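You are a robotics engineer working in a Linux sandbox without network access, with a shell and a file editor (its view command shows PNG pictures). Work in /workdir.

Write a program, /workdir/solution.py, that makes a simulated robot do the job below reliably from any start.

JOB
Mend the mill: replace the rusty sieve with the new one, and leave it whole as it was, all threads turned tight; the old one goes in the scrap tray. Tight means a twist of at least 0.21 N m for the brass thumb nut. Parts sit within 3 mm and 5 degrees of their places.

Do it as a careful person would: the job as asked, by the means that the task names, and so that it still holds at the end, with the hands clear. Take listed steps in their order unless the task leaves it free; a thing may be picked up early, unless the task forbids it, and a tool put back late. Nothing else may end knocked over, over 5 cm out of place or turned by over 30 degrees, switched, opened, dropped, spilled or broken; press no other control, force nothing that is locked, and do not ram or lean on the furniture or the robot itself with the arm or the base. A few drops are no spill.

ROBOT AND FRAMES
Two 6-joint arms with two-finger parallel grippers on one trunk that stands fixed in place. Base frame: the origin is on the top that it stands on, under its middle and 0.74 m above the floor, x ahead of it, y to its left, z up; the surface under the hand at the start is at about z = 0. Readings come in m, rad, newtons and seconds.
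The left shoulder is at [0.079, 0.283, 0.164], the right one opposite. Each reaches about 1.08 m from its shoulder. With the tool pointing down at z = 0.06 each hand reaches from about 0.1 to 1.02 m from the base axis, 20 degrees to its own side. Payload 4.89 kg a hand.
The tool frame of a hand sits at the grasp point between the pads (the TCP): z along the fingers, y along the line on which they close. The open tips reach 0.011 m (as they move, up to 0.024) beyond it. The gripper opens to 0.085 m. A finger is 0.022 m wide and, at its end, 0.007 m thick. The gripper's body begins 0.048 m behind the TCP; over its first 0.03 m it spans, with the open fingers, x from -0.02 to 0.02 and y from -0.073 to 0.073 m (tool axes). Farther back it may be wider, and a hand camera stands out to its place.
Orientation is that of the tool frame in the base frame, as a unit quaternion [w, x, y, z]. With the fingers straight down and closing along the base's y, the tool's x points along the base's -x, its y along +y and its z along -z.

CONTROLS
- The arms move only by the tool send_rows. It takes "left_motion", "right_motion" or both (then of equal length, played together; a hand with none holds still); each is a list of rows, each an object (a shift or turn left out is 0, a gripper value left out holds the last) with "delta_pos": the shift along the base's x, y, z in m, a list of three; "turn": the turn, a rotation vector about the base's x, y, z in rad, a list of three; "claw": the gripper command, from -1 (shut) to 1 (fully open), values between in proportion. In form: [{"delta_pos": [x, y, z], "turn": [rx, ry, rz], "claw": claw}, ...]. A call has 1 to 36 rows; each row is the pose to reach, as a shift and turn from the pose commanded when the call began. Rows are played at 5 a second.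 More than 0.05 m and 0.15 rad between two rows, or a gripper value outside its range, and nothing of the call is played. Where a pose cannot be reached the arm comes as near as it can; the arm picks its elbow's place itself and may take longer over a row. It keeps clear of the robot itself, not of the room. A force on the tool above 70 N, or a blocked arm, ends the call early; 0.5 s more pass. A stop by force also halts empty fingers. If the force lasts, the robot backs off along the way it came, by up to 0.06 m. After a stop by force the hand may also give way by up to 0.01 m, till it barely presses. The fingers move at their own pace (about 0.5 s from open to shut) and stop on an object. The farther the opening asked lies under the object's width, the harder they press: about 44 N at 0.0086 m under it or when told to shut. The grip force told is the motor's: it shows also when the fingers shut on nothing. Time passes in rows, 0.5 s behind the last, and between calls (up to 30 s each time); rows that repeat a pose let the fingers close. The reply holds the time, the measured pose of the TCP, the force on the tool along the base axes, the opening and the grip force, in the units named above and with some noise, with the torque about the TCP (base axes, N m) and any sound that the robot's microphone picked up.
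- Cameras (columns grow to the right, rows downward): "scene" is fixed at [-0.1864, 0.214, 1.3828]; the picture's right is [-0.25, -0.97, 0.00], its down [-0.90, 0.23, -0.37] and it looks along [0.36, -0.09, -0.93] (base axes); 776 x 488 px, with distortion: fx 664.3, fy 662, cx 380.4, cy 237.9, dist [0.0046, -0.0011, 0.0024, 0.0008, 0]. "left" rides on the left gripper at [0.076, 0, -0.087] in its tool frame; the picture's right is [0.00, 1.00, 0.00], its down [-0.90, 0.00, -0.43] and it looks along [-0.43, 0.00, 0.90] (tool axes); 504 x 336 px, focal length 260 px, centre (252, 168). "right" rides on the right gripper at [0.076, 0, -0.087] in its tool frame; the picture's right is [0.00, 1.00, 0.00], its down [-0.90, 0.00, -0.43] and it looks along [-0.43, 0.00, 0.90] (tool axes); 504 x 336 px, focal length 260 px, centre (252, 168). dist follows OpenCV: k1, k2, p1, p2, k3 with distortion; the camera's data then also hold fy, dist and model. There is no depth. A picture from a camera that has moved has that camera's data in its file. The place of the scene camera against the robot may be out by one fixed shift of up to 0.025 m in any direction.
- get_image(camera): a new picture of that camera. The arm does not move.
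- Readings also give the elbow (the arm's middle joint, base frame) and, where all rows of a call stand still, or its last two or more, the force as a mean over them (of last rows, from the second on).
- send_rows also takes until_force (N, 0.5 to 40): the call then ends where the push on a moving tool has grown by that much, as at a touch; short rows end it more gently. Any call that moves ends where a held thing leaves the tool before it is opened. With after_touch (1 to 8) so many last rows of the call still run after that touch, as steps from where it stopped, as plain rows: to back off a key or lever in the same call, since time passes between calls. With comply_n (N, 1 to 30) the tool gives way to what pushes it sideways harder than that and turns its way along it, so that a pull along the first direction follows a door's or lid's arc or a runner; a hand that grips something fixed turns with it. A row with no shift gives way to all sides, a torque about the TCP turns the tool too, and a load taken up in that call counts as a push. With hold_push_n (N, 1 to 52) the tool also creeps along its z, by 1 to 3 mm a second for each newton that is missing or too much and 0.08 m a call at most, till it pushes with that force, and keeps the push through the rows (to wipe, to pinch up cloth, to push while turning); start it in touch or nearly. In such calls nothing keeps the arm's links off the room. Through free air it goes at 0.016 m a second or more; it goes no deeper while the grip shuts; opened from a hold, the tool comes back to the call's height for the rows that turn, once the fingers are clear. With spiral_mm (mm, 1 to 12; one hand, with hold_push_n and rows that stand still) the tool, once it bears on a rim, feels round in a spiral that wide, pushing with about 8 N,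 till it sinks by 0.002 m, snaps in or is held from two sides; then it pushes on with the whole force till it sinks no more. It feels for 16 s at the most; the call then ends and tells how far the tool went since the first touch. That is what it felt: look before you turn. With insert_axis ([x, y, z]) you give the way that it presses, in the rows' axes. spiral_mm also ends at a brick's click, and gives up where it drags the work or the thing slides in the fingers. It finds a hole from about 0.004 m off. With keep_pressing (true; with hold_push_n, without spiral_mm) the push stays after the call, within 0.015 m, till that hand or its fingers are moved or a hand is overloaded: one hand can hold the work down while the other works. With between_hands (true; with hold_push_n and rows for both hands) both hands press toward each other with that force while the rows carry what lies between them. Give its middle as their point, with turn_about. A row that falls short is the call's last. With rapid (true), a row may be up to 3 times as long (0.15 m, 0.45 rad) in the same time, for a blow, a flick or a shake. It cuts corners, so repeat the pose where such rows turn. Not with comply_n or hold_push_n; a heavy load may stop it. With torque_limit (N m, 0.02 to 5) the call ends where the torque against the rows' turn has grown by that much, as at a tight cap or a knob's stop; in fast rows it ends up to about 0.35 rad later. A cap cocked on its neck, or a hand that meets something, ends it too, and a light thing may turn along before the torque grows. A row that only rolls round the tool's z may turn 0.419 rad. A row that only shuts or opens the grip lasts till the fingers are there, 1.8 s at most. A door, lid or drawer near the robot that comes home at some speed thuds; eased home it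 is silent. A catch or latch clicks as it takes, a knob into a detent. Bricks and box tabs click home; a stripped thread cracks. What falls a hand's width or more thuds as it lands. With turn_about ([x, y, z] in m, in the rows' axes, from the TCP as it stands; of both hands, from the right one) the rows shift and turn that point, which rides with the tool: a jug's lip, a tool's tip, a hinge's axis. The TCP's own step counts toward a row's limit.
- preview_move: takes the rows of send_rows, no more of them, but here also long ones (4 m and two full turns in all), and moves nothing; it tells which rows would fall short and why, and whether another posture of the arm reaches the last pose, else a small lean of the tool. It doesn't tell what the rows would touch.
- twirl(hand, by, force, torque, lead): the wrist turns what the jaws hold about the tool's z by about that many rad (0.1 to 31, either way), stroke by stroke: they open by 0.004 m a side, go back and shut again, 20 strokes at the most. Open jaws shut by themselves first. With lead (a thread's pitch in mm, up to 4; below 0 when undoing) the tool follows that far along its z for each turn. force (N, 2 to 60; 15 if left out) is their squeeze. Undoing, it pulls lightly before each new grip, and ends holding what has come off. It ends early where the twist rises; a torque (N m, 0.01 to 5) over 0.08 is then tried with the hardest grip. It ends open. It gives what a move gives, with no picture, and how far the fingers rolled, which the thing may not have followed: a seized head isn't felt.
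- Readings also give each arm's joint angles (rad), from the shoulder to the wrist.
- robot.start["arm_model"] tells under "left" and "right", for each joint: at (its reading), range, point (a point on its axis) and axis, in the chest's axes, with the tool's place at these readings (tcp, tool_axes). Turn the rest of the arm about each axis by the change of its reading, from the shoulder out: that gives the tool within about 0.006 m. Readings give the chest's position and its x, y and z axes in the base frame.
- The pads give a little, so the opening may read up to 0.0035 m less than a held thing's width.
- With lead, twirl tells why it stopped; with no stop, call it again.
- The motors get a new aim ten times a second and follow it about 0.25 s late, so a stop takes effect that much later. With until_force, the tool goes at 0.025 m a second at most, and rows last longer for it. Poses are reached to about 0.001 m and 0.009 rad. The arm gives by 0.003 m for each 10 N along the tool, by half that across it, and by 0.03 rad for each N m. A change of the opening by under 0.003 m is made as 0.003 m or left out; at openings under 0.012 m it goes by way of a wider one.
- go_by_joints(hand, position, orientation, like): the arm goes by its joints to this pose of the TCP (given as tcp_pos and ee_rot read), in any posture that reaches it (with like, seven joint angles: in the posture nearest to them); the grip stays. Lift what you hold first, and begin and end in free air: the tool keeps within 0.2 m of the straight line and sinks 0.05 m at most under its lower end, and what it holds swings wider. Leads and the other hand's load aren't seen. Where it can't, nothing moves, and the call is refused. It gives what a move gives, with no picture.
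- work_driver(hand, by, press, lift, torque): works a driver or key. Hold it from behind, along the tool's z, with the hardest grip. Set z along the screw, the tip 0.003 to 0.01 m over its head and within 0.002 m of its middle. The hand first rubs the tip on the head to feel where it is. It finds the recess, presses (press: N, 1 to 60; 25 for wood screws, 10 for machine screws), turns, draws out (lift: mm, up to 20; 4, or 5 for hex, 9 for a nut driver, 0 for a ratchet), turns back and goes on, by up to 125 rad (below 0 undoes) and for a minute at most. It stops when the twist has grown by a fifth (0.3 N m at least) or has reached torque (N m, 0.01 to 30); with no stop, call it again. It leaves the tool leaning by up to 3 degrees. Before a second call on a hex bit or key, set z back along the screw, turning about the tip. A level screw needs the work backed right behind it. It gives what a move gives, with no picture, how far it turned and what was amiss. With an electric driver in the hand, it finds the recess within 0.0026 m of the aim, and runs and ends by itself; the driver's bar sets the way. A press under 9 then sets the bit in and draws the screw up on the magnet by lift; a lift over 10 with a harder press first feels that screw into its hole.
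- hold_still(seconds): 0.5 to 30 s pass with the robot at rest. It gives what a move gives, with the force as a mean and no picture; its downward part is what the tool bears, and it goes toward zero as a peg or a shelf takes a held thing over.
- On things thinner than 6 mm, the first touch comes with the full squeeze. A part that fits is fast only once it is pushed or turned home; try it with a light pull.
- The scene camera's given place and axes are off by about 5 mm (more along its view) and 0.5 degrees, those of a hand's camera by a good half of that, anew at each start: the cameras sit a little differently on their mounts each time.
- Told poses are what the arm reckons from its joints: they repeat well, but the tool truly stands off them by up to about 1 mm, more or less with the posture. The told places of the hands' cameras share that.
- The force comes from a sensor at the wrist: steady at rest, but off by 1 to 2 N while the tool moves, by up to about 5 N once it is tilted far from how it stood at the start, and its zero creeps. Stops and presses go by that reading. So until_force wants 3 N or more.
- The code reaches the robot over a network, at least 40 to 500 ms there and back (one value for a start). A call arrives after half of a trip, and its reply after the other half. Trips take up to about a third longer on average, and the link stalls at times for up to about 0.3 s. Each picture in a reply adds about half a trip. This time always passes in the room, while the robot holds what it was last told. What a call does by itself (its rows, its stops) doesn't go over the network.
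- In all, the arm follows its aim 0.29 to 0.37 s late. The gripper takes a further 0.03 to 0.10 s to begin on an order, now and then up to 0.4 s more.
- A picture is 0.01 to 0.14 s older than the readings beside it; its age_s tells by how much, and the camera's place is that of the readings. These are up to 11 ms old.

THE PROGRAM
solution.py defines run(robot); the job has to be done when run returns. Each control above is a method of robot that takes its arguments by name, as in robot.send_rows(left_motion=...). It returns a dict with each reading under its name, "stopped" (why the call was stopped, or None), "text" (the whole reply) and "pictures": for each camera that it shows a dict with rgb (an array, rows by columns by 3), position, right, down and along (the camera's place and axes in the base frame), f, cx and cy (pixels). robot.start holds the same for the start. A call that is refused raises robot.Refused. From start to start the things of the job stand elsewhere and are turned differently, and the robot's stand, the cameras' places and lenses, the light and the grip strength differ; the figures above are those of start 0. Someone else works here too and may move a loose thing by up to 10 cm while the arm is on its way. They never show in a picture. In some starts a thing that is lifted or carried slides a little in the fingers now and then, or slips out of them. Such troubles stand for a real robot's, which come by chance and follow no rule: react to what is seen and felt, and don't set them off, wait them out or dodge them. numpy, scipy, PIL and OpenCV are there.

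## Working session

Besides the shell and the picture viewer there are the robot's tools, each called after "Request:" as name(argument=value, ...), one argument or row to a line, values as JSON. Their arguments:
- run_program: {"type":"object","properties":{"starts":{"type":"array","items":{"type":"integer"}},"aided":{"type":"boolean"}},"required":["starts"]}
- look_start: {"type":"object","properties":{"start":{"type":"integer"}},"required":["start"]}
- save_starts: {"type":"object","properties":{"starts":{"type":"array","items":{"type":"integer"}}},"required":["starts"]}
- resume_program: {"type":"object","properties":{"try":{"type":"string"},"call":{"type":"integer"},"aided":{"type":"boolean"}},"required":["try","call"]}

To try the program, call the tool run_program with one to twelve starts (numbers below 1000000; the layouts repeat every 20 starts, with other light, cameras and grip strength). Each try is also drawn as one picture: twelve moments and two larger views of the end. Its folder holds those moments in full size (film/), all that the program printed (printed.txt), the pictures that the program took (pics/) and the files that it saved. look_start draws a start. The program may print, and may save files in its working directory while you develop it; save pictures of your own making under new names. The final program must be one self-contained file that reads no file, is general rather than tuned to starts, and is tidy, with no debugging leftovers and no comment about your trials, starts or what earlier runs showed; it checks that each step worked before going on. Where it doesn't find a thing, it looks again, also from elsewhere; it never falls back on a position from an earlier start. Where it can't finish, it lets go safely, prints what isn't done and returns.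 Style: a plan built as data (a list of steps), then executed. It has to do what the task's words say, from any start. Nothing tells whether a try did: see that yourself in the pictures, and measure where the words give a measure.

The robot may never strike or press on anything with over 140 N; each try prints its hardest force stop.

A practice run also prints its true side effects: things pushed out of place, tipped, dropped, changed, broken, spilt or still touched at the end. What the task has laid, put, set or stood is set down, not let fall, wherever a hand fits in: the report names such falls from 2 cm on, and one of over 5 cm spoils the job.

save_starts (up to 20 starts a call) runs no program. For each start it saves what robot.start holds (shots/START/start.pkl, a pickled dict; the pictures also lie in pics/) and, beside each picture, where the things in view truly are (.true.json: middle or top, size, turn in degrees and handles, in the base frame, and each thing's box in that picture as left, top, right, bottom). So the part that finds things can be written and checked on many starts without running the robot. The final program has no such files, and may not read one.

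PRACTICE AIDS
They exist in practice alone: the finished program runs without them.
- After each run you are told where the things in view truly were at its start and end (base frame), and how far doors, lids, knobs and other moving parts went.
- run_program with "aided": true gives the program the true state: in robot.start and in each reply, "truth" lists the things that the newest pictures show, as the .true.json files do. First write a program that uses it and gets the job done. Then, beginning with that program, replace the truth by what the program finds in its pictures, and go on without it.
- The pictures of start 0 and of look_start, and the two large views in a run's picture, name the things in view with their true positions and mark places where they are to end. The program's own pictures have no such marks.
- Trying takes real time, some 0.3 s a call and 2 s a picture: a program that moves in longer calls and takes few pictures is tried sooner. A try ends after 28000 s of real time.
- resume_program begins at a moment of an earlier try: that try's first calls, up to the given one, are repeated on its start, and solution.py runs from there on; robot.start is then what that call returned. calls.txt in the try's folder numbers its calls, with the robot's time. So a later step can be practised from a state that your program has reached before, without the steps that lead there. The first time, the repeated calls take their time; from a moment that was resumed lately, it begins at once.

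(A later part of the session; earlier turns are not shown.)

View /workdir/v/mills.png

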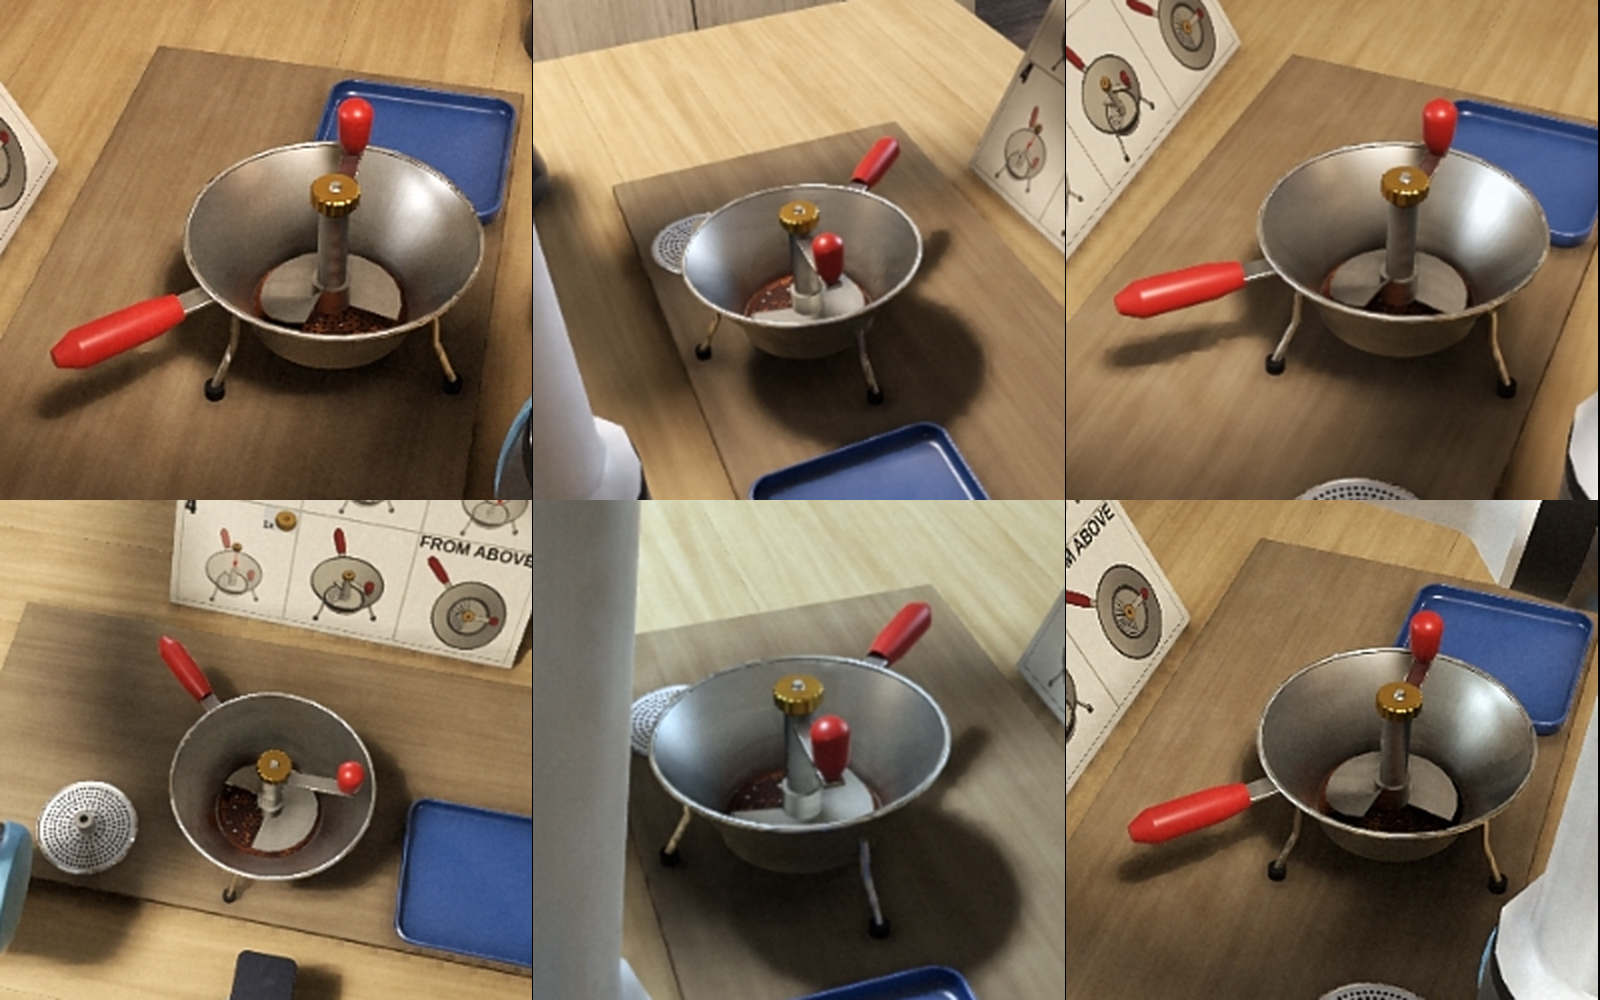

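```bash
mkdir -p /workdir/dev; cd /workdir; cat > dev/lib0.py <<'EOF'
import json, pickle
import numpy as np
import cv2
from scipy.spatial.transform import Rotation as Rot

DOWN = np.diag([-1.0, 1.0, -1.0])
CAM_AT = np.array([0.076, 0.0, -0.087])
CAM_ALONG = np.array([-0.43, 0.0, 0.9028])

def rz(a): return Rot.from_euler('z', a, degrees=True).as_matrix()
def ry(a): return Rot.from_euler('y', a, degrees=True).as_matrix()
def rx(a): return Rot.from_euler('x', a, degrees=True).as_matrix()
def tool(yaw=0, tilt=0):
    # tilt > 0: fingers point back toward the camera's side (camera goes up)
    return rz(yaw) @ ry(tilt) @ DOWN
def quat2R(q): return Rot.from_quat([q[1], q[2], q[3], q[0]]).as_matrix()

class Bot:
    def __init__(s, robot):
        s.r = robot; s.last = robot.start; s.n = 0
        s.cmd = {h: s.pose(h) for h in ('left', 'right')}
    def pose(s, h):
        return np.array(s.last[h + '_tcp_pos']), quat2R(s.last[h + '_ee_rot'])
    def sync(s, h): s.cmd[h] = s.pose(h)
    def call(s, name, **k):
        r = getattr(s.r, name)(**k)
        if 'left_tcp_pos' in r: s.last = r
        return r
    def show(s, h, tag=''):
        r = s.last; p, R = s.pose(h)
        print(f"[{r['time']:.1f}] {tag} {h} p={np.round(p,4)} z={np.round(R[:,2],3)} y={np.round(R[:,1],3)} F={r[h+'_contact_force']} M={r[h+'_moment']} w={r[h+'_width']} g={r[h+'_gripper_force']} stop={r['stopped']} q={r[h+'_joint angles']}")
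    def move(s, h, p=None, R=None, claw=None, step=0.04, rstep=0.13, hold=0, tag='', **k):
        p0, R0 = s.cmd[h]
        p = p0 if p is None else np.array(p, float); R = R0 if R is None else R
        d = p - p0; w = Rot.from_matrix(R @ R0.T).as_rotvec()
        n = max(1, int(np.ceil(max(np.linalg.norm(d) / step, np.linalg.norm(w) / rstep))))
        if n + hold > 36:
            r = s.move(h, p0 + d / 2, Rot.from_rotvec(w / 2).as_matrix() @ R0, claw, step, rstep, **k)
            if r['stopped']: return r
            return s.move(h, p, R, claw, step, rstep, hold, tag, **k)
        rows = []
        for i in list(range(1, n + 1)) + [n] * hold:
            row = {'delta_pos': (d * i / n).tolist(), 'turn': (w * i / n).tolist()}
            if claw is not None: row['claw'] = claw
            rows.append(row)
        r = s.call('send_rows', **{h + '_motion': rows}, **k)
        s.cmd[h] = (p, R)
        pm, Rm = s.pose(h)
        if r['stopped'] or k.get('hold_push_n') or k.get('comply_n'): s.sync(h)
        s.show(h, tag + f' err={np.round((pm-p)*1000,1)}')
        return r
    def width(s, h, w, hold=2, tag='grip'):
        return s.move(h, claw=float(np.clip(w / 0.085 * 2 - 1, -1, 1)), hold=hold, tag=tag)
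    def look(s, h, target, dist, yaw, tilt):
        R = tool(yaw, tilt)
        c = np.array(target) - dist * (R @ CAM_ALONG)
        return s.move(h, c - R @ CAM_AT, R, hold=1, tag='look')
    def snap(s, cam, name):
        r = s.r.get_image(camera=cam)
        pic = dict(r['pictures'][cam])
        pic['truth'] = r.get('truth'); pic['read'] = {k: v for k, v in r.items() if k not in ('pictures', 'truth')}
        pic['last'] = {k: v for k, v in s.last.items() if k not in ('pictures', 'truth')}
        pickle.dump(pic, open(f'{name}.pkl', 'wb'))
        cv2.imwrite(f'{name}.png', pic['rgb'][:, :, ::-1])
        return pic
def truth(r):
    t = r['truth']
    if isinstance(t, dict): t = t.get('things', t)
    return {x['name']: x for x in t}
EOF
cat > dev/e1.py <<'EOF'
def run(robot):
    b = Bot(robot)
    print(str(robot.start['truth'])[:300])
    T = truth(robot.start)
    n = np.array(T['brass thumb nut']['centre']); L = np.array(T['leaflet']['centre']); s = np.array(T['new sieve']['centre'])
    b.move('left', [0.45, 0.4, 0.35], tool())
    b.move('right', [0.42, -0.1, 0.36], tool())
    b.look('right', L + [-0.02, -0.1, 0.0], 0.2, 0, -15); r = b.snap('right', 'leafA'); print(r['read'].keys(), r['read']['text'])
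    b.look('right', L + [-0.02, 0.1, 0.0], 0.2, 0, -15); b.snap('right', 'leafB')
    b.move('right', [0.40, -0.0, 0.30], tool())
    b.look('right', [n[0], n[1], 0.1], 0.25, 0, 25); b.snap('right', 'top'); b.snap('scene', 'sc1')
    b.look('right', [n[0], n[1], 0.1], 0.2, 0, 0); b.snap('right', 'm0')
    b.look('right', [n[0], n[1], 0.1], 0.22, 90, 0); b.snap('right', 'm90'); b.snap('scene', 'sc2')
    b.look('right', [n[0], n[1], 0.12], 0.22, 90, -35); b.snap('right', 'm90low'); b.snap('scene', 'sc3')
    b.move('right', [0.35, -0.25, 0.30], tool(45))
    b.look('left', s, 0.2, 0, 25); b.snap('left', 's_top')
    b.look('left', s, 0.16, 0, 0); b.snap('left', 's0')
    b.move('left', [0.3, 0.25, 0.30], tool(-45))
    b.look('left', [n[0], n[1], 0.12], 0.22, -90, -20); b.snap('left', 'm-90low'); b.snap('right', 'other')
EOF
cat dev/lib0.py dev/e1.py > solution.py
```

```text
(no output)
```

Request:
run_program(
  starts=[2],
  aided=true,
)

```text
start 2: the program ran to its end; ended at 34 s after 27 calls; force stops 0; side effects: none; picture: runs/002_start2/film.png
truly, at the start (base frame, m): vegetable mill bowl middle [0.317, 0.02, 0.085], turned -88.0 degrees; new sieve middle [0.242, 0.183, 0.024], turned -88.0 degrees; mill crank middle [0.294, -0.022, 0.114], turned -88.0 degrees; brass thumb nut middle [0.294, -0.005, 0.146], turned -88.0 degrees; rusty sieve middle [0.294, -0.005, 0.06], turned -88.0 degrees; scrap top [0.277, -0.231, 0.016], turned -88.0 degrees; leaflet middle [0.655, -0.02, 0.133], turned -90.0 degrees; mill board middle [0.354, -0.003, 0.006], turned -88.0 degrees; cheese mill middle [0.885, -0.338, 0.245], turned 90.0 degrees
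truly, at the end (base frame, m): vegetable mill bowl middle [0.317, 0.02, 0.085], turned -88.0 degrees; new sieve middle [0.242, 0.183, 0.024], turned -88.0 degrees; mill crank middle [0.294, -0.022, 0.114], turned -88.0 degrees; brass thumb nut middle [0.294, -0.005, 0.146], turned -88.0 degrees; rusty sieve middle [0.294, -0.005, 0.06], turned -88.0 degrees; scrap top [0.277, -0.231, 0.016], turned -88.0 degrees; mill board middle [0.354, -0.003, 0.006], turned -88.0 degrees; scrap tray middle [0.277, -0.231, 0.021], turned -88.0 degrees; leaflet middle [0.655, -0.02, 0.133], turned -90.0 degrees
truly, parts that move: spinner lid turns from 0 (shut) to 95 (open) degrees: -0 at the start, -0 to -0 on the way, -0 at the end; spinner basket turns from 0 (shut) to 360 (open) degrees: -0 at the start, -0 to -0 on the way, -0 at the end
t p=[0.6008 0.0808 0.2211] z=[ 0.26   0.002 -0.966] y=[0.002 1.    0.002] F=[0.3, -0.4, 0.0] M=[0.03, 0.03, 0.02] w=0.0853 g=0.1 stop=None q=[0.613, 0.499, 0.0, 1.342, 2.059, 1.721, 0.599]
[10.4]  err=[-0.3 -0.1 -0.1] right p=[ 3.997e-01 -1.000e-04  2.999e-01] z=[ 0.004  0.004 -1.   ] y=[-0.002  1.     0.004] F=[0.1, 0.0, 0.1] M=[-0.01, 0.04, 0.0] w=0.0853 g=0.1 stop=None q=[0.641, 0.077, 0.0, 1.613, 1.695, 1.571, 0.639]
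[12.1] look err=[-0.2  0.4  0.7] right p=[ 0.3239 -0.0046  0.2397] z=[-0.42  -0.001 -0.908] y=[-0.004  1.     0.001] F=[1.0, -0.2, 0.1] M=[0.04, 0.14, -0.03] w=0.0853 g=0.0 stop=None q=[0.604, 0.147, 0.0, 1.656, 1.438, 1.33, 0.557]
[14.6] look err=[ 0.4 -0.2  0. ] right p=[ 0.2844 -0.0052  0.1936] z=[-0.     0.002 -1.   ] y=[-0.002  1.     0.002] F=[0.6, 0.2, 0.2] M=[-0.02, 0.11, 0.0] w=0.0853 g=0.0 stop=None q=[0.787, -0.021, 0.0, 1.993, 1.974, 1.569, 0.784]
[18.4] look err=[ 0.  -0.1  0.1] right p=[ 0.294  -0.0237  0.2117] z=[ 0.004 -0.001 -1.   ] y=[-1.     0.003 -0.004] F=[0.1, 0.1, -0.1] M=[-0.02, 0.02, 0.0] w=0.0853 g=0.1 stop=None q=[0.744, -0.065, 0.0, 1.986, 1.922, 1.574, -0.824]
[21.0] look err=[-0.1 -0.  -0.5] right p=[ 0.2939 -0.0843  0.2003] z=[-0.005  0.574 -0.819] y=[-1.    -0.004  0.003] F=[0.7, 0.7, 0.9] M=[-0.15, 0.14, 0.06] w=0.0853 g=0.0 stop=None q=[0.244, -0.431, 0.0, 2.443, 2.176, 0.979, -1.279]
[23.9]  err=[-0.3  0.3 -0.5] right p=[ 0.3497 -0.2497  0.2995] z=[-0.001  0.002 -1.   ] y=[-0.704  0.71   0.002] F=[0.1, 0.3, -0.3] M=[-0.05, 0.03, -0.01] w=0.0853 g=0.0 stop=None q=[0.12, -0.447, 0.0, 2.032, 1.583, 1.569, -0.661]
[26.9] look err=[-0.7  0.6  0.5] left p=[0.2718 0.1836 0.1135] z=[-0.42   0.002 -0.908] y=[-0.002  1.     0.002] F=[0.2, -0.6, 1.4] M=[0.06, -0.06, -0.02] w=0.0853 g=0.0 stop=None q=[0.3, -0.122, 0.0, 2.265, 1.726, 1.449, 0.274]
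[28.9] look err=[-0.3  0.2  0.3] left p=[0.2489 0.1832 0.0817] z=[ 0.    -0.004 -1.   ] y=[-0.002  1.    -0.004] F=[0.3, -0.1, 0.1] M=[0.0, 0.05, 0.02] w=0.0853 g=0.1 stop=None q=[0.435, -0.326, 0.0, 2.566, 2.241, 1.567, 0.436]
[31.3]  err=[-0.7  0.5  0.1] left p=[0.2993 0.2505 0.3001] z=[-0.001 -0.002 -1.   ] y=[ 0.706  0.708 -0.002] F=[0.4, -0.3, -0.4] M=[0.03, 0.07, -0.02] w=0.0853 g=0.0 stop=None q=[0.14, -0.572, 0.0, 2.091, 1.517, 1.569, -0.644]
[33.7] look err=[0.1 0.4 0.2] left p=[0.2941 0.0511 0.2187] z=[-0.001 -0.341 -0.94 ] y=[ 1.     0.001 -0.002] F=[0.2, 0.1, -0.5] M=[-0.03, 0.04, 0.01] w=0.0853 g=0.1 stop=None q=[0.515, -0.283, 0.0, 2.227, 2.121, 1.269, -1.028]
```

```bash
cd /workdir; ls runs/002_start2 runs/002_start2/*/; head -c 1800 runs/002_start2/printed.txt; cat > dev/mont.py <<'EOF'
import sys
from PIL import Image, ImageDraw
# usage: mont.py out cols scale files...
out, cols, sc = sys.argv[1], int(sys.argv[2]), float(sys.argv[3])
fs = sys.argv[4:]
ims = []
for f in fs:
    crop = None
    if '@' in f:
        f, c = f.split('@'); crop = tuple(map(int, c.split(',')))
    i = Image.open(f).convert('RGB')
    if crop: i = i.crop(crop)
    i = i.resize((int(i.width * sc), int(i.height * sc)), Image.LANCZOS)
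    ImageDraw.Draw(i).text((3, 3), '/'.join(f.split('/')[-3:]), fill=(255, 255, 0))
    ims.append(i)
w = max(i.width for i in ims); h = max(i.height for i in ims)
rows = (len(ims) + cols - 1) // cols
M = Image.new('RGB', (w * cols, h * rows))
for k, i in enumerate(ims): M.paste(i, ((k % cols) * w, (k // cols) * h))
M.save(out)
EOF

```

```text
runs/002_start2:
calls.txt
film
film.png
leafA.pkl
leafA.png
leafB.pkl
leafB.png
m-90low.pkl
m-90low.png
m0.pkl
m0.png
m90.pkl
m90.png
m90low.pkl
m90low.png
other.pkl
other.png
pics
printed.txt
s0.pkl
s0.png
s_top.pkl
s_top.png
sc1.pkl
sc1.png
sc2.pkl
sc2.png
sc3.pkl
sc3.png
solution.py
top.pkl
top.png

runs/002_start2/film/:
00_0s.png
01_6s.png
02_12s.png
03_12s.png
04_13s.png
05_18s.png
06_19s.png
07_21s.png
08_27s.png
09_27s.png
10_34s.png
11_34s.png

runs/002_start2/pics/:
000_left.json
000_left.png
000_right.json
000_right.png
000_scene.json
000_scene.png
005_right.json
005_right.png
007_right.json
007_right.png
011_right.json
011_right.png
012_scene.json
012_scene.png
014_right.json
014_right.png
017_right.json
017_right.png
018_scene.json
018_scene.png
020_right.json
020_right.png
021_scene.json
021_scene.png
025_left.json
025_left.png
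027_left.json
027_left.png
031_left.json
031_left.png
032_right.json
032_right.png
[{'name': 'vegetable mill bowl', 'centre': [0.317, 0.02, 0.085], 'size': [0.248, 0.248, 0.146], 'yaw': -88.0, 'tilt': 0, 'foot_top_z': [0.012, 0.158]}, {'name': 'new sieve', 'centre': [0.242, 0.183, 0.024], 'size': [0.108, 0.108, 0.024], 'yaw': -88.0, 'tilt': 0, 'foot_top_z': [0.012, 0.036]}, {'name
[1.9]  err=[-0.2  0.4  0.2] left p=[0.4498 0.4004 0.3502] z=[ 0.002 -0.004 -1.   ] y=[ 0.002  1.    -0.004] F=[0.0, -0.5, -0.1] M=[0.07, 0.0, 0.0] w=0.0853 g=0.1 stop=None q=[-0.304, -0.298, 0.0, 1.813, 1.515, 1.566, -0.304]
[3.5]  err=[-0.4  0.6 -0.4] right p=[ 0.4196 -0.0994  0.3596] z=[-0.    -0.002 -1.   ] y=[ 0.002  1.    -0.002] F=[0.5, 0.0, 0.4] M=[0.01, 0.07, 0.0] w=0.0853 g=0.1 stop=None q=[0.447, -0.068, 0.0, 1.602, 1.534, 1.573, 0.449]
[5.7] look err=[ 0.2  0.  -0.3] right p=[ 0.6013 -0.12    0.2205] z=[ 0.26   0.002 -0.966] y=[0.002 1.    0.002] F=[0.2, -0.3, 0.1] M=[0.03, 0.03, 0.03] w=0.0853 g=0.1 stop=None q=[0.319, 0.211, 0.0, 1.752, 2.217, 1.649, 0.311]
dict_keys(['stopped', 'text', 'taken']) taken
[8.1] look err=[-0.3  0.8  0.3] right p=[0.6008 0.0808 0.2211] z=[ 0.26   0.002 -0.966] y=[0.002 1.    0.002] F=[0.3, -0.4, 0.0] M=[0.03, 0.03, 0.02] w=0.0853 g=0.1 stop=None q=[0.613, 0.499, 0.0, 1.342, 2.059, 1.721, 0.599]
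[10.4]  err=[-0.3 -0.1 -0.1] right p=[ 3.997e-01 -1.000e-04  2.999e-01] z=[ 0.004  0.004 -1.   ] y=[-0.002  1.     0.004] F=[0.1, 0.0, 0.1] M=[-0.01, 0.04, 0.0] w=0.0853 g=0.1 stop=None q=[0.641, 0.077, 0.0, 1.613, 1.695, 1.571, 0.639]
[12.1] look err=[-0.2  0.4  0.7] right p=[ 0.3239 -0.0046  0.2397] z=[-0.42  -0.001 -0.908] y=[-0.004  1.     0.001] F=[1.0, -0.2, 0.1] M=[0.04, 0.14, -0.03] w=0.0853 g=0.0 stop=None q=[0.604, 0.147, 0.0, 1.656, 1.438, 1.33, 0.557]
[14.6] look err=[ 0.4 -0.2  0. ] right p=[ 0.2844 -0.0052  0.1936] z=[-0.     0.0
```

```bash
cd /workdir/runs/002_start2; python3 ../../dev/mont.py ../../v/a.png 2 1.55 top.png m0.png m90.png m90low.png m-90low.png s0.png;  python3 ../../dev/mont.py ../../v/b.png 2 1.55 leafA.png leafB.png other.png s_top.png
```

```text
(no output)
```

View /workdir/v/a.png

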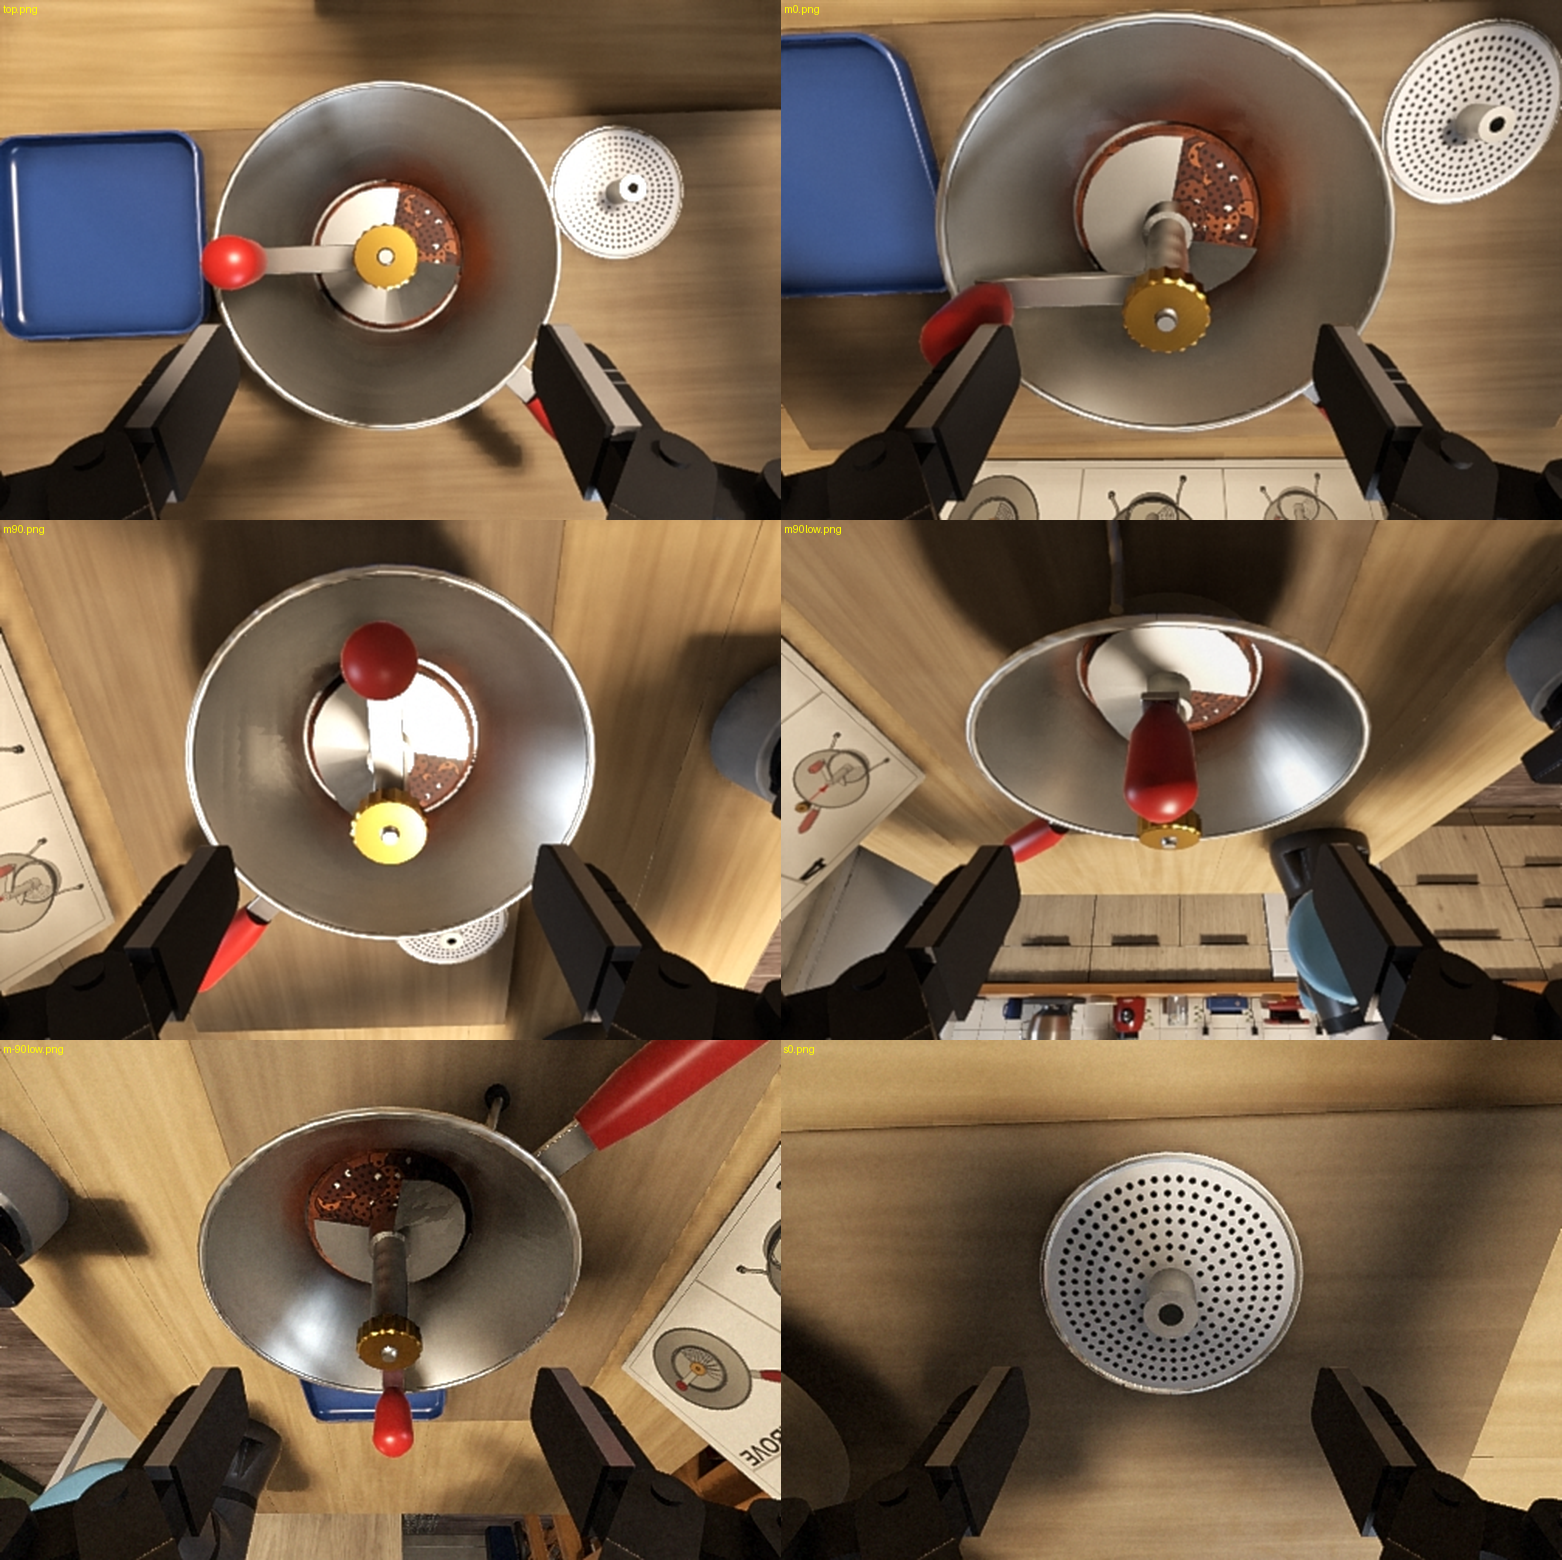

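View /workdir/v/b.png

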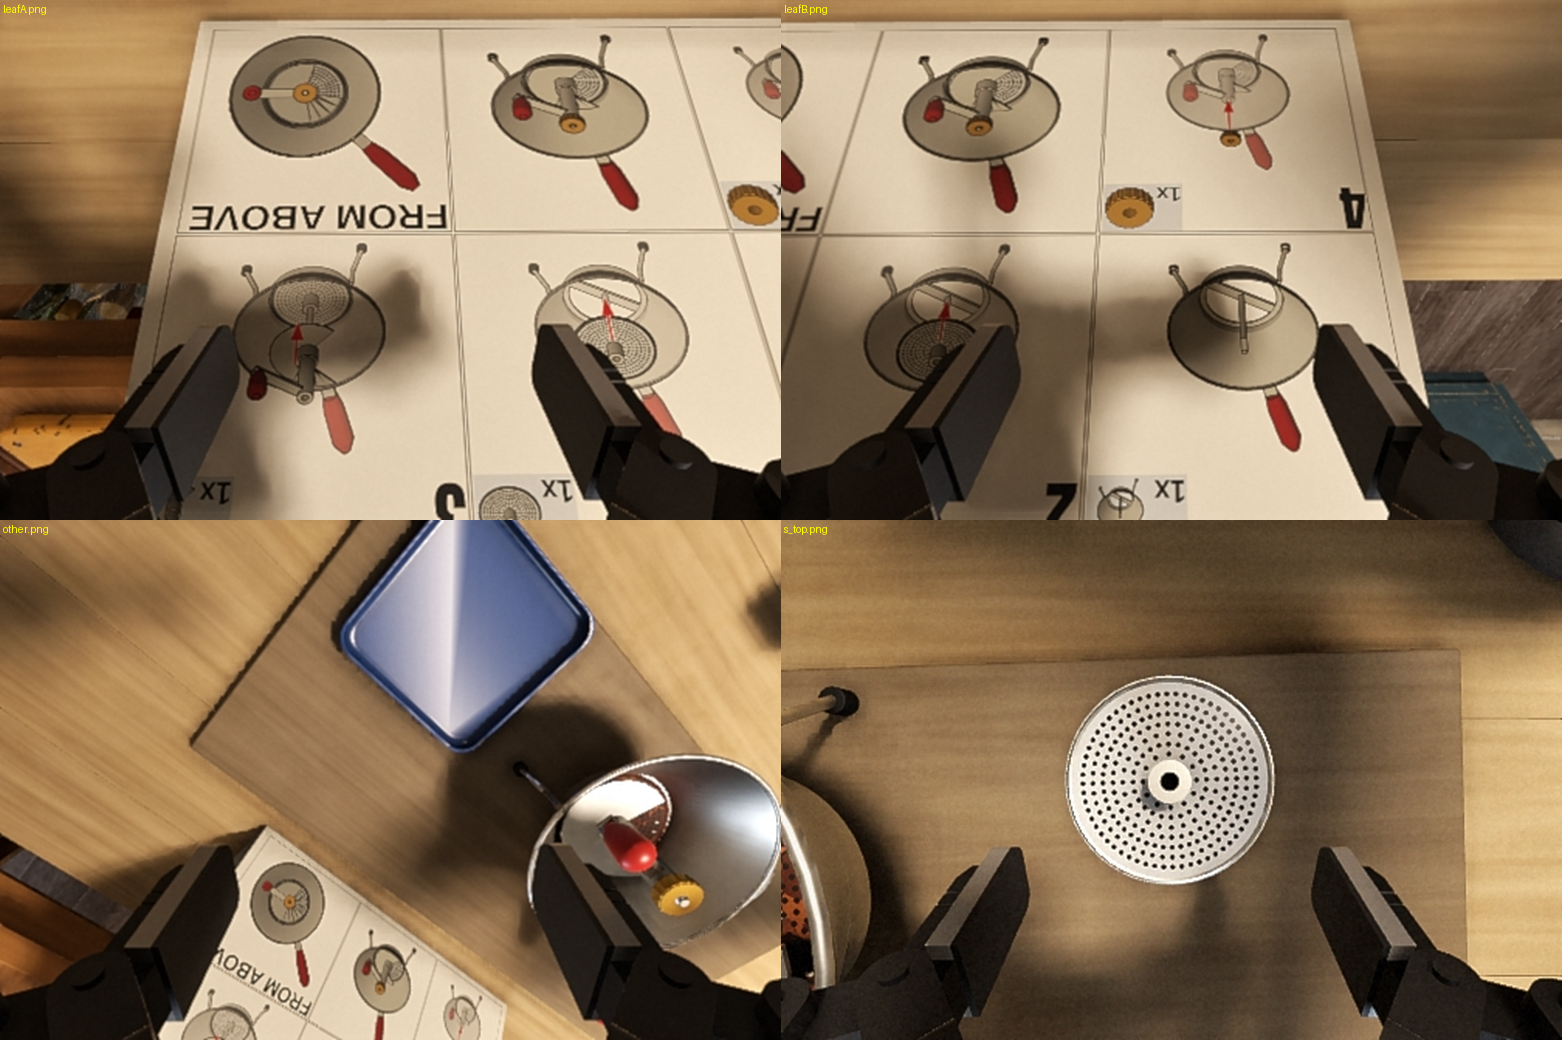

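View /workdir/runs/002_start2/film.png

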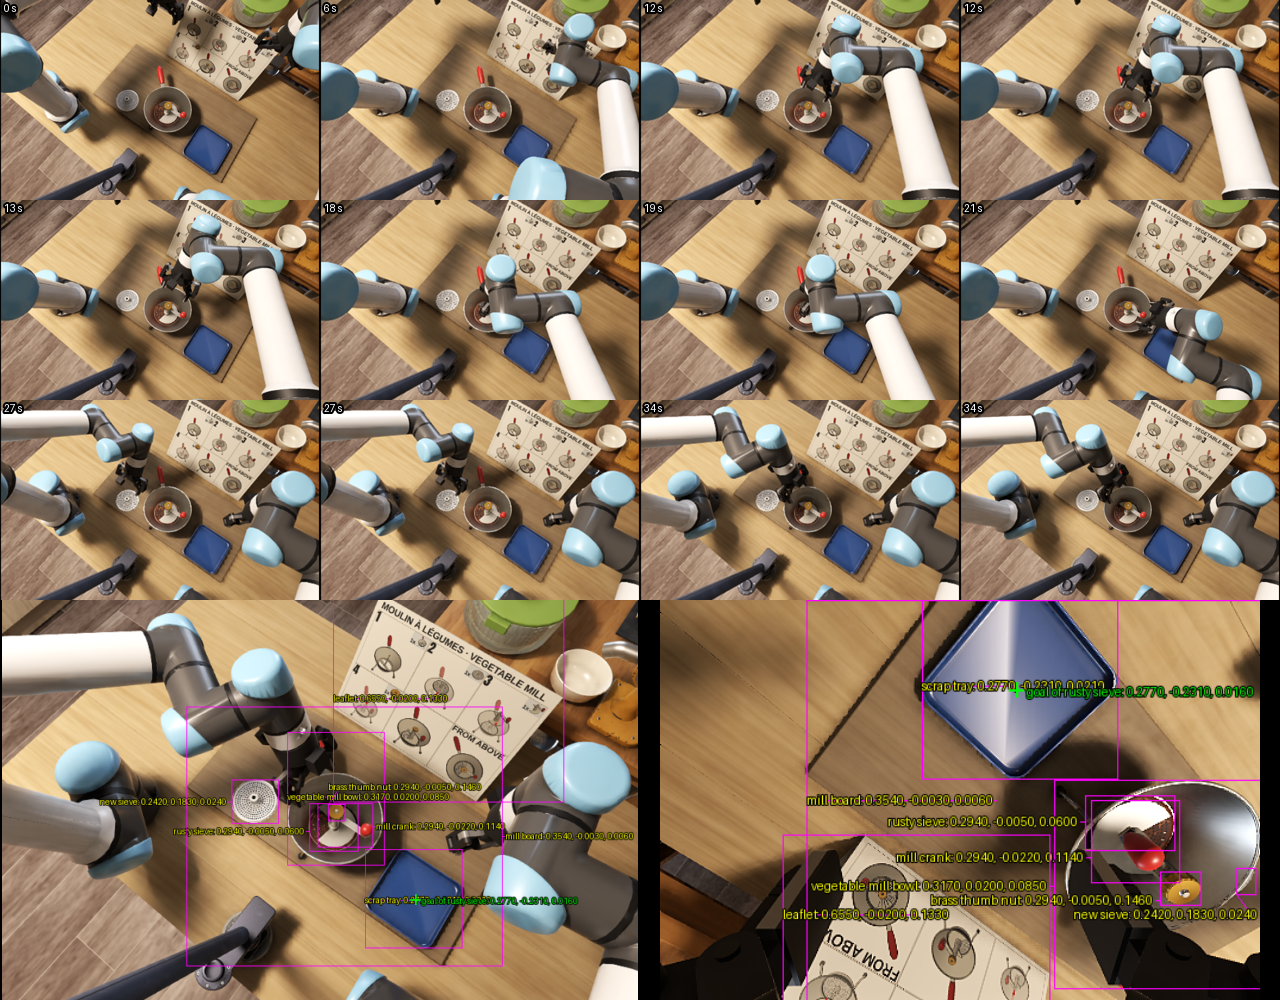

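```bash
cd /workdir; cat > dev/geo.py <<'EOF'
import pickle, numpy as np, cv2
def load(f): return pickle.load(open(f,'rb'))
def proj(p,X):
    X=np.atleast_2d(X)-p['position']; z=X@p['along']
    return np.c_[p['cx']+p['f']*(X@p['right'])/z, p['cy']+p.get('fy',p['f'])*(X@p['down'])/z]
def ray(p,uv):
    uv=np.atleast_2d(uv).astype(float)
    return p['along']+((uv[:,0]-p['cx'])/p['f'])[:,None]*p['right']+((uv[:,1]-p['cy'])/p.get('fy',p['f']))[:,None]*p['down']
def onz(p,uv,z):
    d=ray(p,uv); return p['position']+d*((z-p['position'][2])/d[:,2])[:,None]
def circ(c,r,z,n=72):
    a=np.linspace(0,2*np.pi,n,endpoint=False); return np.c_[c[0]+r*np.cos(a),c[1]+r*np.sin(a),np.full(n,z)]
def rect(p,o,ex,ey,half,res):
    """picture resampled on the plane through o spanned by ex (columns) and ey (rows)"""
    nx,ny=int(half[0]/res),int(half[1]/res)
    gx,gy=np.meshgrid(np.arange(-nx,nx+1)*res,np.arange(-ny,ny+1)*res)
    X=np.array(o)+gx.reshape(-1,1)*np.array(ex)+gy.reshape(-1,1)*np.array(ey)
    uv=proj(p,X).astype(np.float32).reshape(gx.shape+(2,))
    return cv2.remap(p['rgb'],uv[...,0],uv[...,1],cv2.INTER_CUBIC)
def grid(im,res,step=0.01,lab=None):
    im=im.copy(); h,w=im.shape[:2]; cx,cy=w//2,h//2; k=step/res
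    for i in range(-30,31):
        x=int(round(cx+i*k)); y=int(round(cy+i*k))
        if 0<=x<w: im[::4,x]=(0,255,0); cv2.putText(im,f'{i*step*1000:.0f}',(x+1,10),0,0.35,(255,255,0))
        if 0<=y<h: im[y,::4]=(0,255,0); cv2.putText(im,f'{(lab-i*step if lab is not None else i*step)*1000:.0f}',(1,y-1),0,0.35,(255,255,0))
    return im
def save(f,*ims,axis=1):
    h=max(i.shape[0] for i in ims); w=max(i.shape[1] for i in ims)
    ims=[np.pad(i,((0,h-i.shape[0] if axis==1 else 0),(0,w-i.shape[1] if axis==0 else 0),(0,0))) for i in ims]
    cv2.imwrite(f,np.concatenate(ims,axis)[:,:,::-1])
EOF
cat > /tmp/m.py <<'EOF'
import sys; sys.path.insert(0,'/workdir/dev')
from geo import *
R='/workdir/runs/002_start2/'
c=np.array([0.294,-0.005,0.12])
top=load(R+'top.pkl'); m0=load(R+'m0.pkl'); lo=load(R+'m90low.pkl'); lo2=load(R+'m-90low.pkl'); m90=load(R+'m90.pkl')
# rim fit
from scipy.optimize import least_squares
pts={'top':[(215,256),(560,256),(388,83),(388,428)],'m0':[(938-781,215),(1393-781,215),(1165-781,13),(1165-781,429)],'m90':[(187,755-520),(594,755-520),(390,566-520),(390,938-520)],'m90low':[(967-781,730-520),(1370-781,730-520),(1168-781,617-520)],'m-90low':[(199,1250-1040),(581,1250-1040),(390,1108-1040),(390,1391-1040)]}
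def res(x):
    o=[]
    for k,v in pts.items():
        p=load(R+k+'.pkl'); X=onz(p,np.array(v)/1.55,x[2]); o+=list(np.hypot(X[:,0]-x[0],X[:,1]-x[1])-x[3])
    return o
f=least_squares(res,[0.29,0,0.12,0.09]); print(f.x,np.round(f.fun*1000,1))
res_=0.0002
a=grid(rect(m0,[0.294,-0.005,0.12],[0,-1,0],[0,0,-1],(0.09,0.08),res_),res_,lab=0.12)
b=grid(rect(lo2,[0.294,-0.005,0.12],[1,0,0],[0,0,-1],(0.04,0.08),res_),res_,lab=0.12)
s0=load(R+'s0.pkl')
c=grid(rect(s0,[0.242,0.183,0.03],[0,-1,0],[0,0,-1],(0.025,0.04),res_),res_,lab=0.03)
save('/workdir/v/a.png',a,b,c)
a=grid(rect(top,[0.294,-0.005,0.155],[0,-1,0],[-1,0,0],(0.09,0.03),res_),res_)
b=grid(rect(top,[0.294,-0.005,0.134],[0,-1,0],[-1,0,0],(0.09,0.03),res_),res_)
c=grid(rect(load(R+'s_top.pkl'),[0.242,0.183,0.036],[0,-1,0],[-1,0,0],(0.06,0.02),res_),res_)
save('/workdir/v/b.png',a,b,c,axis=0)
EOF
python3 /tmp/m.py
```

```text
[ 0.29347562 -0.00651056  0.1133452   0.10176318] [ 0.3 -1.1  0.8 -1.7  2.4 -0.4  0.8 -0.   2.1 -0.7  0.3  1.7  1.8 -1.2
 -1.4  0.7 -1.1 -0.8 -2.7]
```

View /workdir/v/a.png

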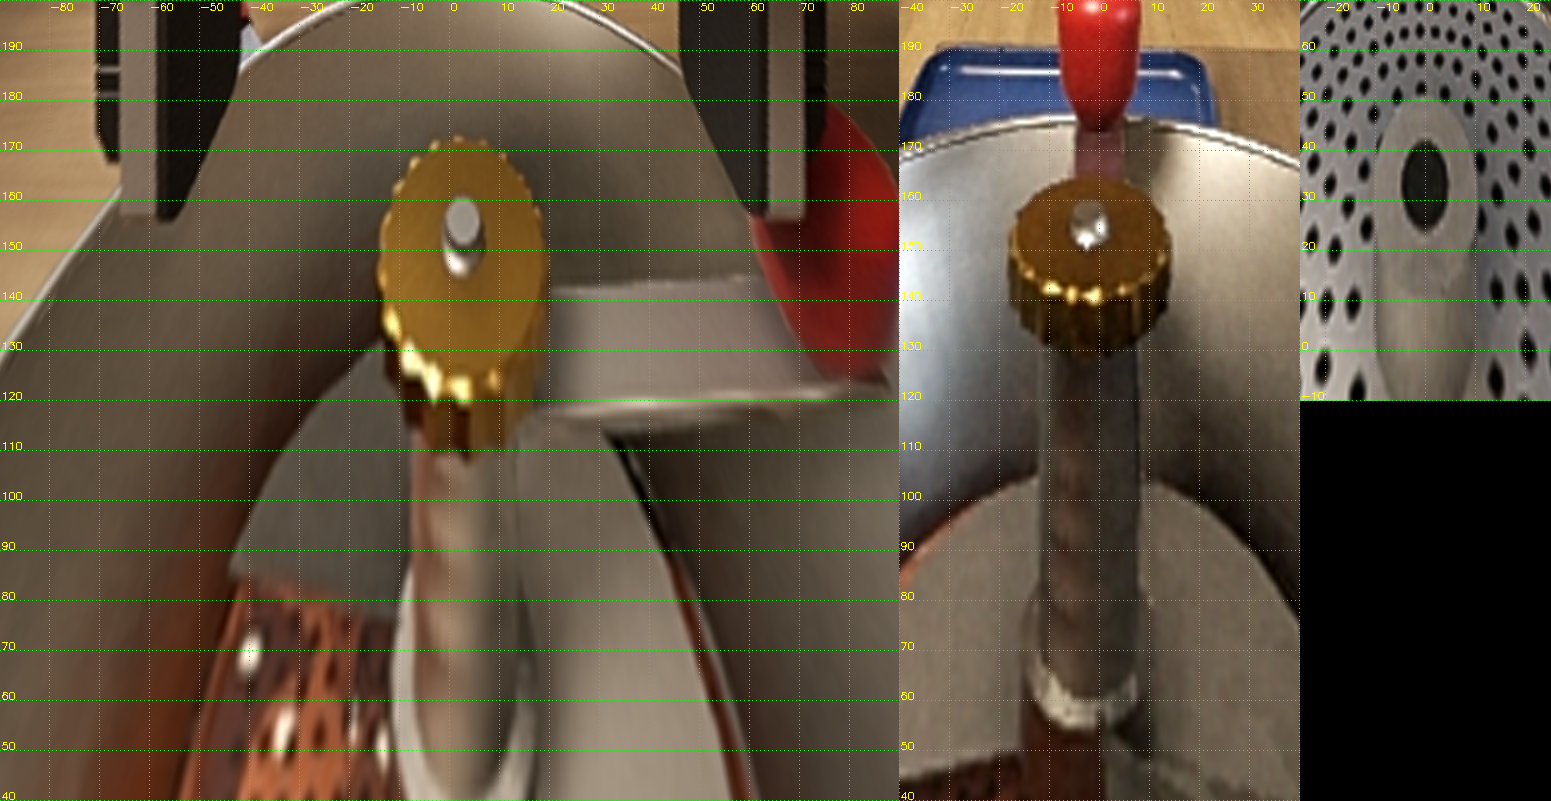

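View /workdir/v/b.png

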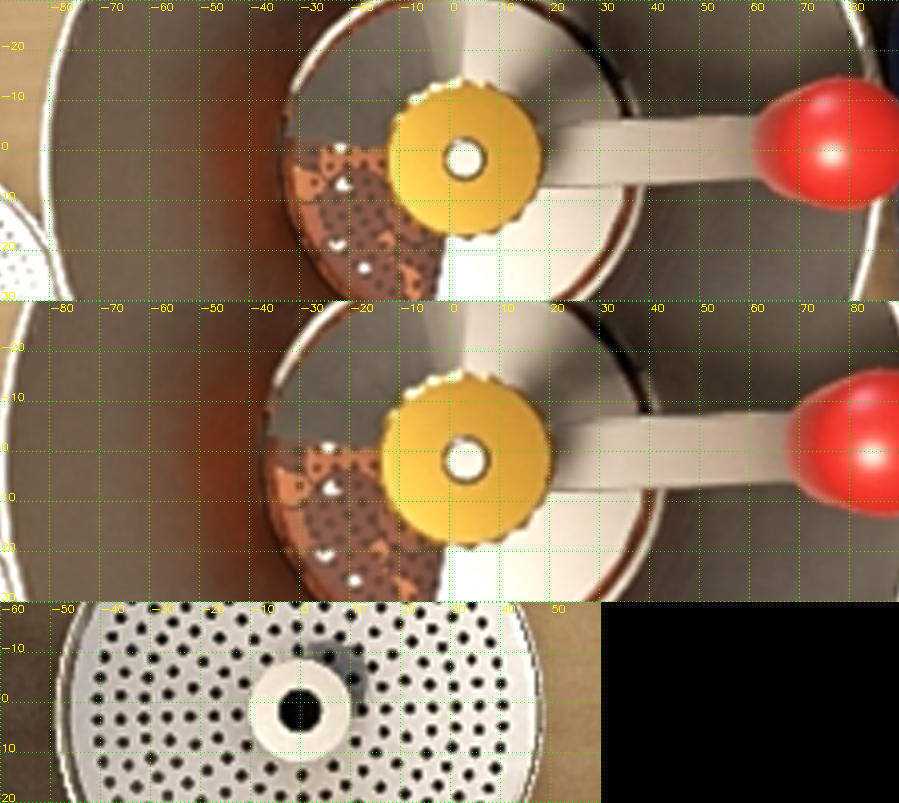

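```bash
cd /workdir; python3 - <<'EOF'
s=open('dev/lib0.py').read()
s=s.replace('''q={r[h+'_joint angles']}")''','''")''')
s=s.replace('''z={np.round(R[:,2],3)} y={np.round(R[:,1],3)} ''','''yaw={np.degrees(np.arctan2(-R[0,1],R[1,1])):.1f} ''')
open('dev/lib0.py','w').write(s)
EOF
cat > dev/e2.py <<'EOF'
def run(robot):
    b = Bot(robot)
    T = truth(robot.start)
    n = np.array(T['brass thumb nut']['centre'])
    h='right'
    b.move('left', [0.40, 0.35, 0.35], tool())
    b.move(h, [n[0]+0.13, n[1]-0.18, 0.25], tool())
    for w in (0.085,0.04,0.03,0.02):
        b.width(h,w,tag='w')
        b.move(h, [n[0]+0.13, n[1]-0.18, 0.045], tool(), hold=1)
        b.move(h, [n[0]+0.13, n[1]-0.18, 0.015], tool(), step=0.002, until_force=4, tag='TOUCH')
        b.move(h, [n[0]+0.13, n[1]-0.18, 0.05], tool())
    b.width(h,0.05)
    b.move(h, [n[0]+0.13, n[1]-0.18, 0.24], tool())
    b.move(h, [n[0], n[1], 0.24], tool())
    b.move(h, [n[0], n[1], 0.166], tool(), hold=2)
    b.snap(h,'pre')
    r=b.width(h,0.028,hold=4); print(r['text'])
    b.snap(h,'grip')
    for i in range(4):
        r=b.call('twirl',hand=h,by=-12,force=30,torque=1.0,lead=-1.25); b.sync(h); b.show(h,'twirl'); print([l for l in r['text'].split('\n') if not l.startswith(('left_','right_','chest'))], [k for k in r if not k.startswith(('left_','right_','chest'))])
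        b.snap(h,f'tw{i}'); r2=robot.get_image(camera='scene'); print([(k,v['centre'],v['yaw'],v['tilt']) for k,v in truth(r2).items() if k in('brass thumb nut','mill crank','vegetable mill bowl')])
        if r[h+'_gripper_force']>5: break
    p,R=b.cmd[h]
    b.move(h,p+[0,0,0.04],hold=2); b.snap(h,'lifted')
    b.call('hold_still',seconds=1); b.show(h)
EOF
cat dev/lib0.py dev/e2.py > solution.py
```

```text
(no output)
```

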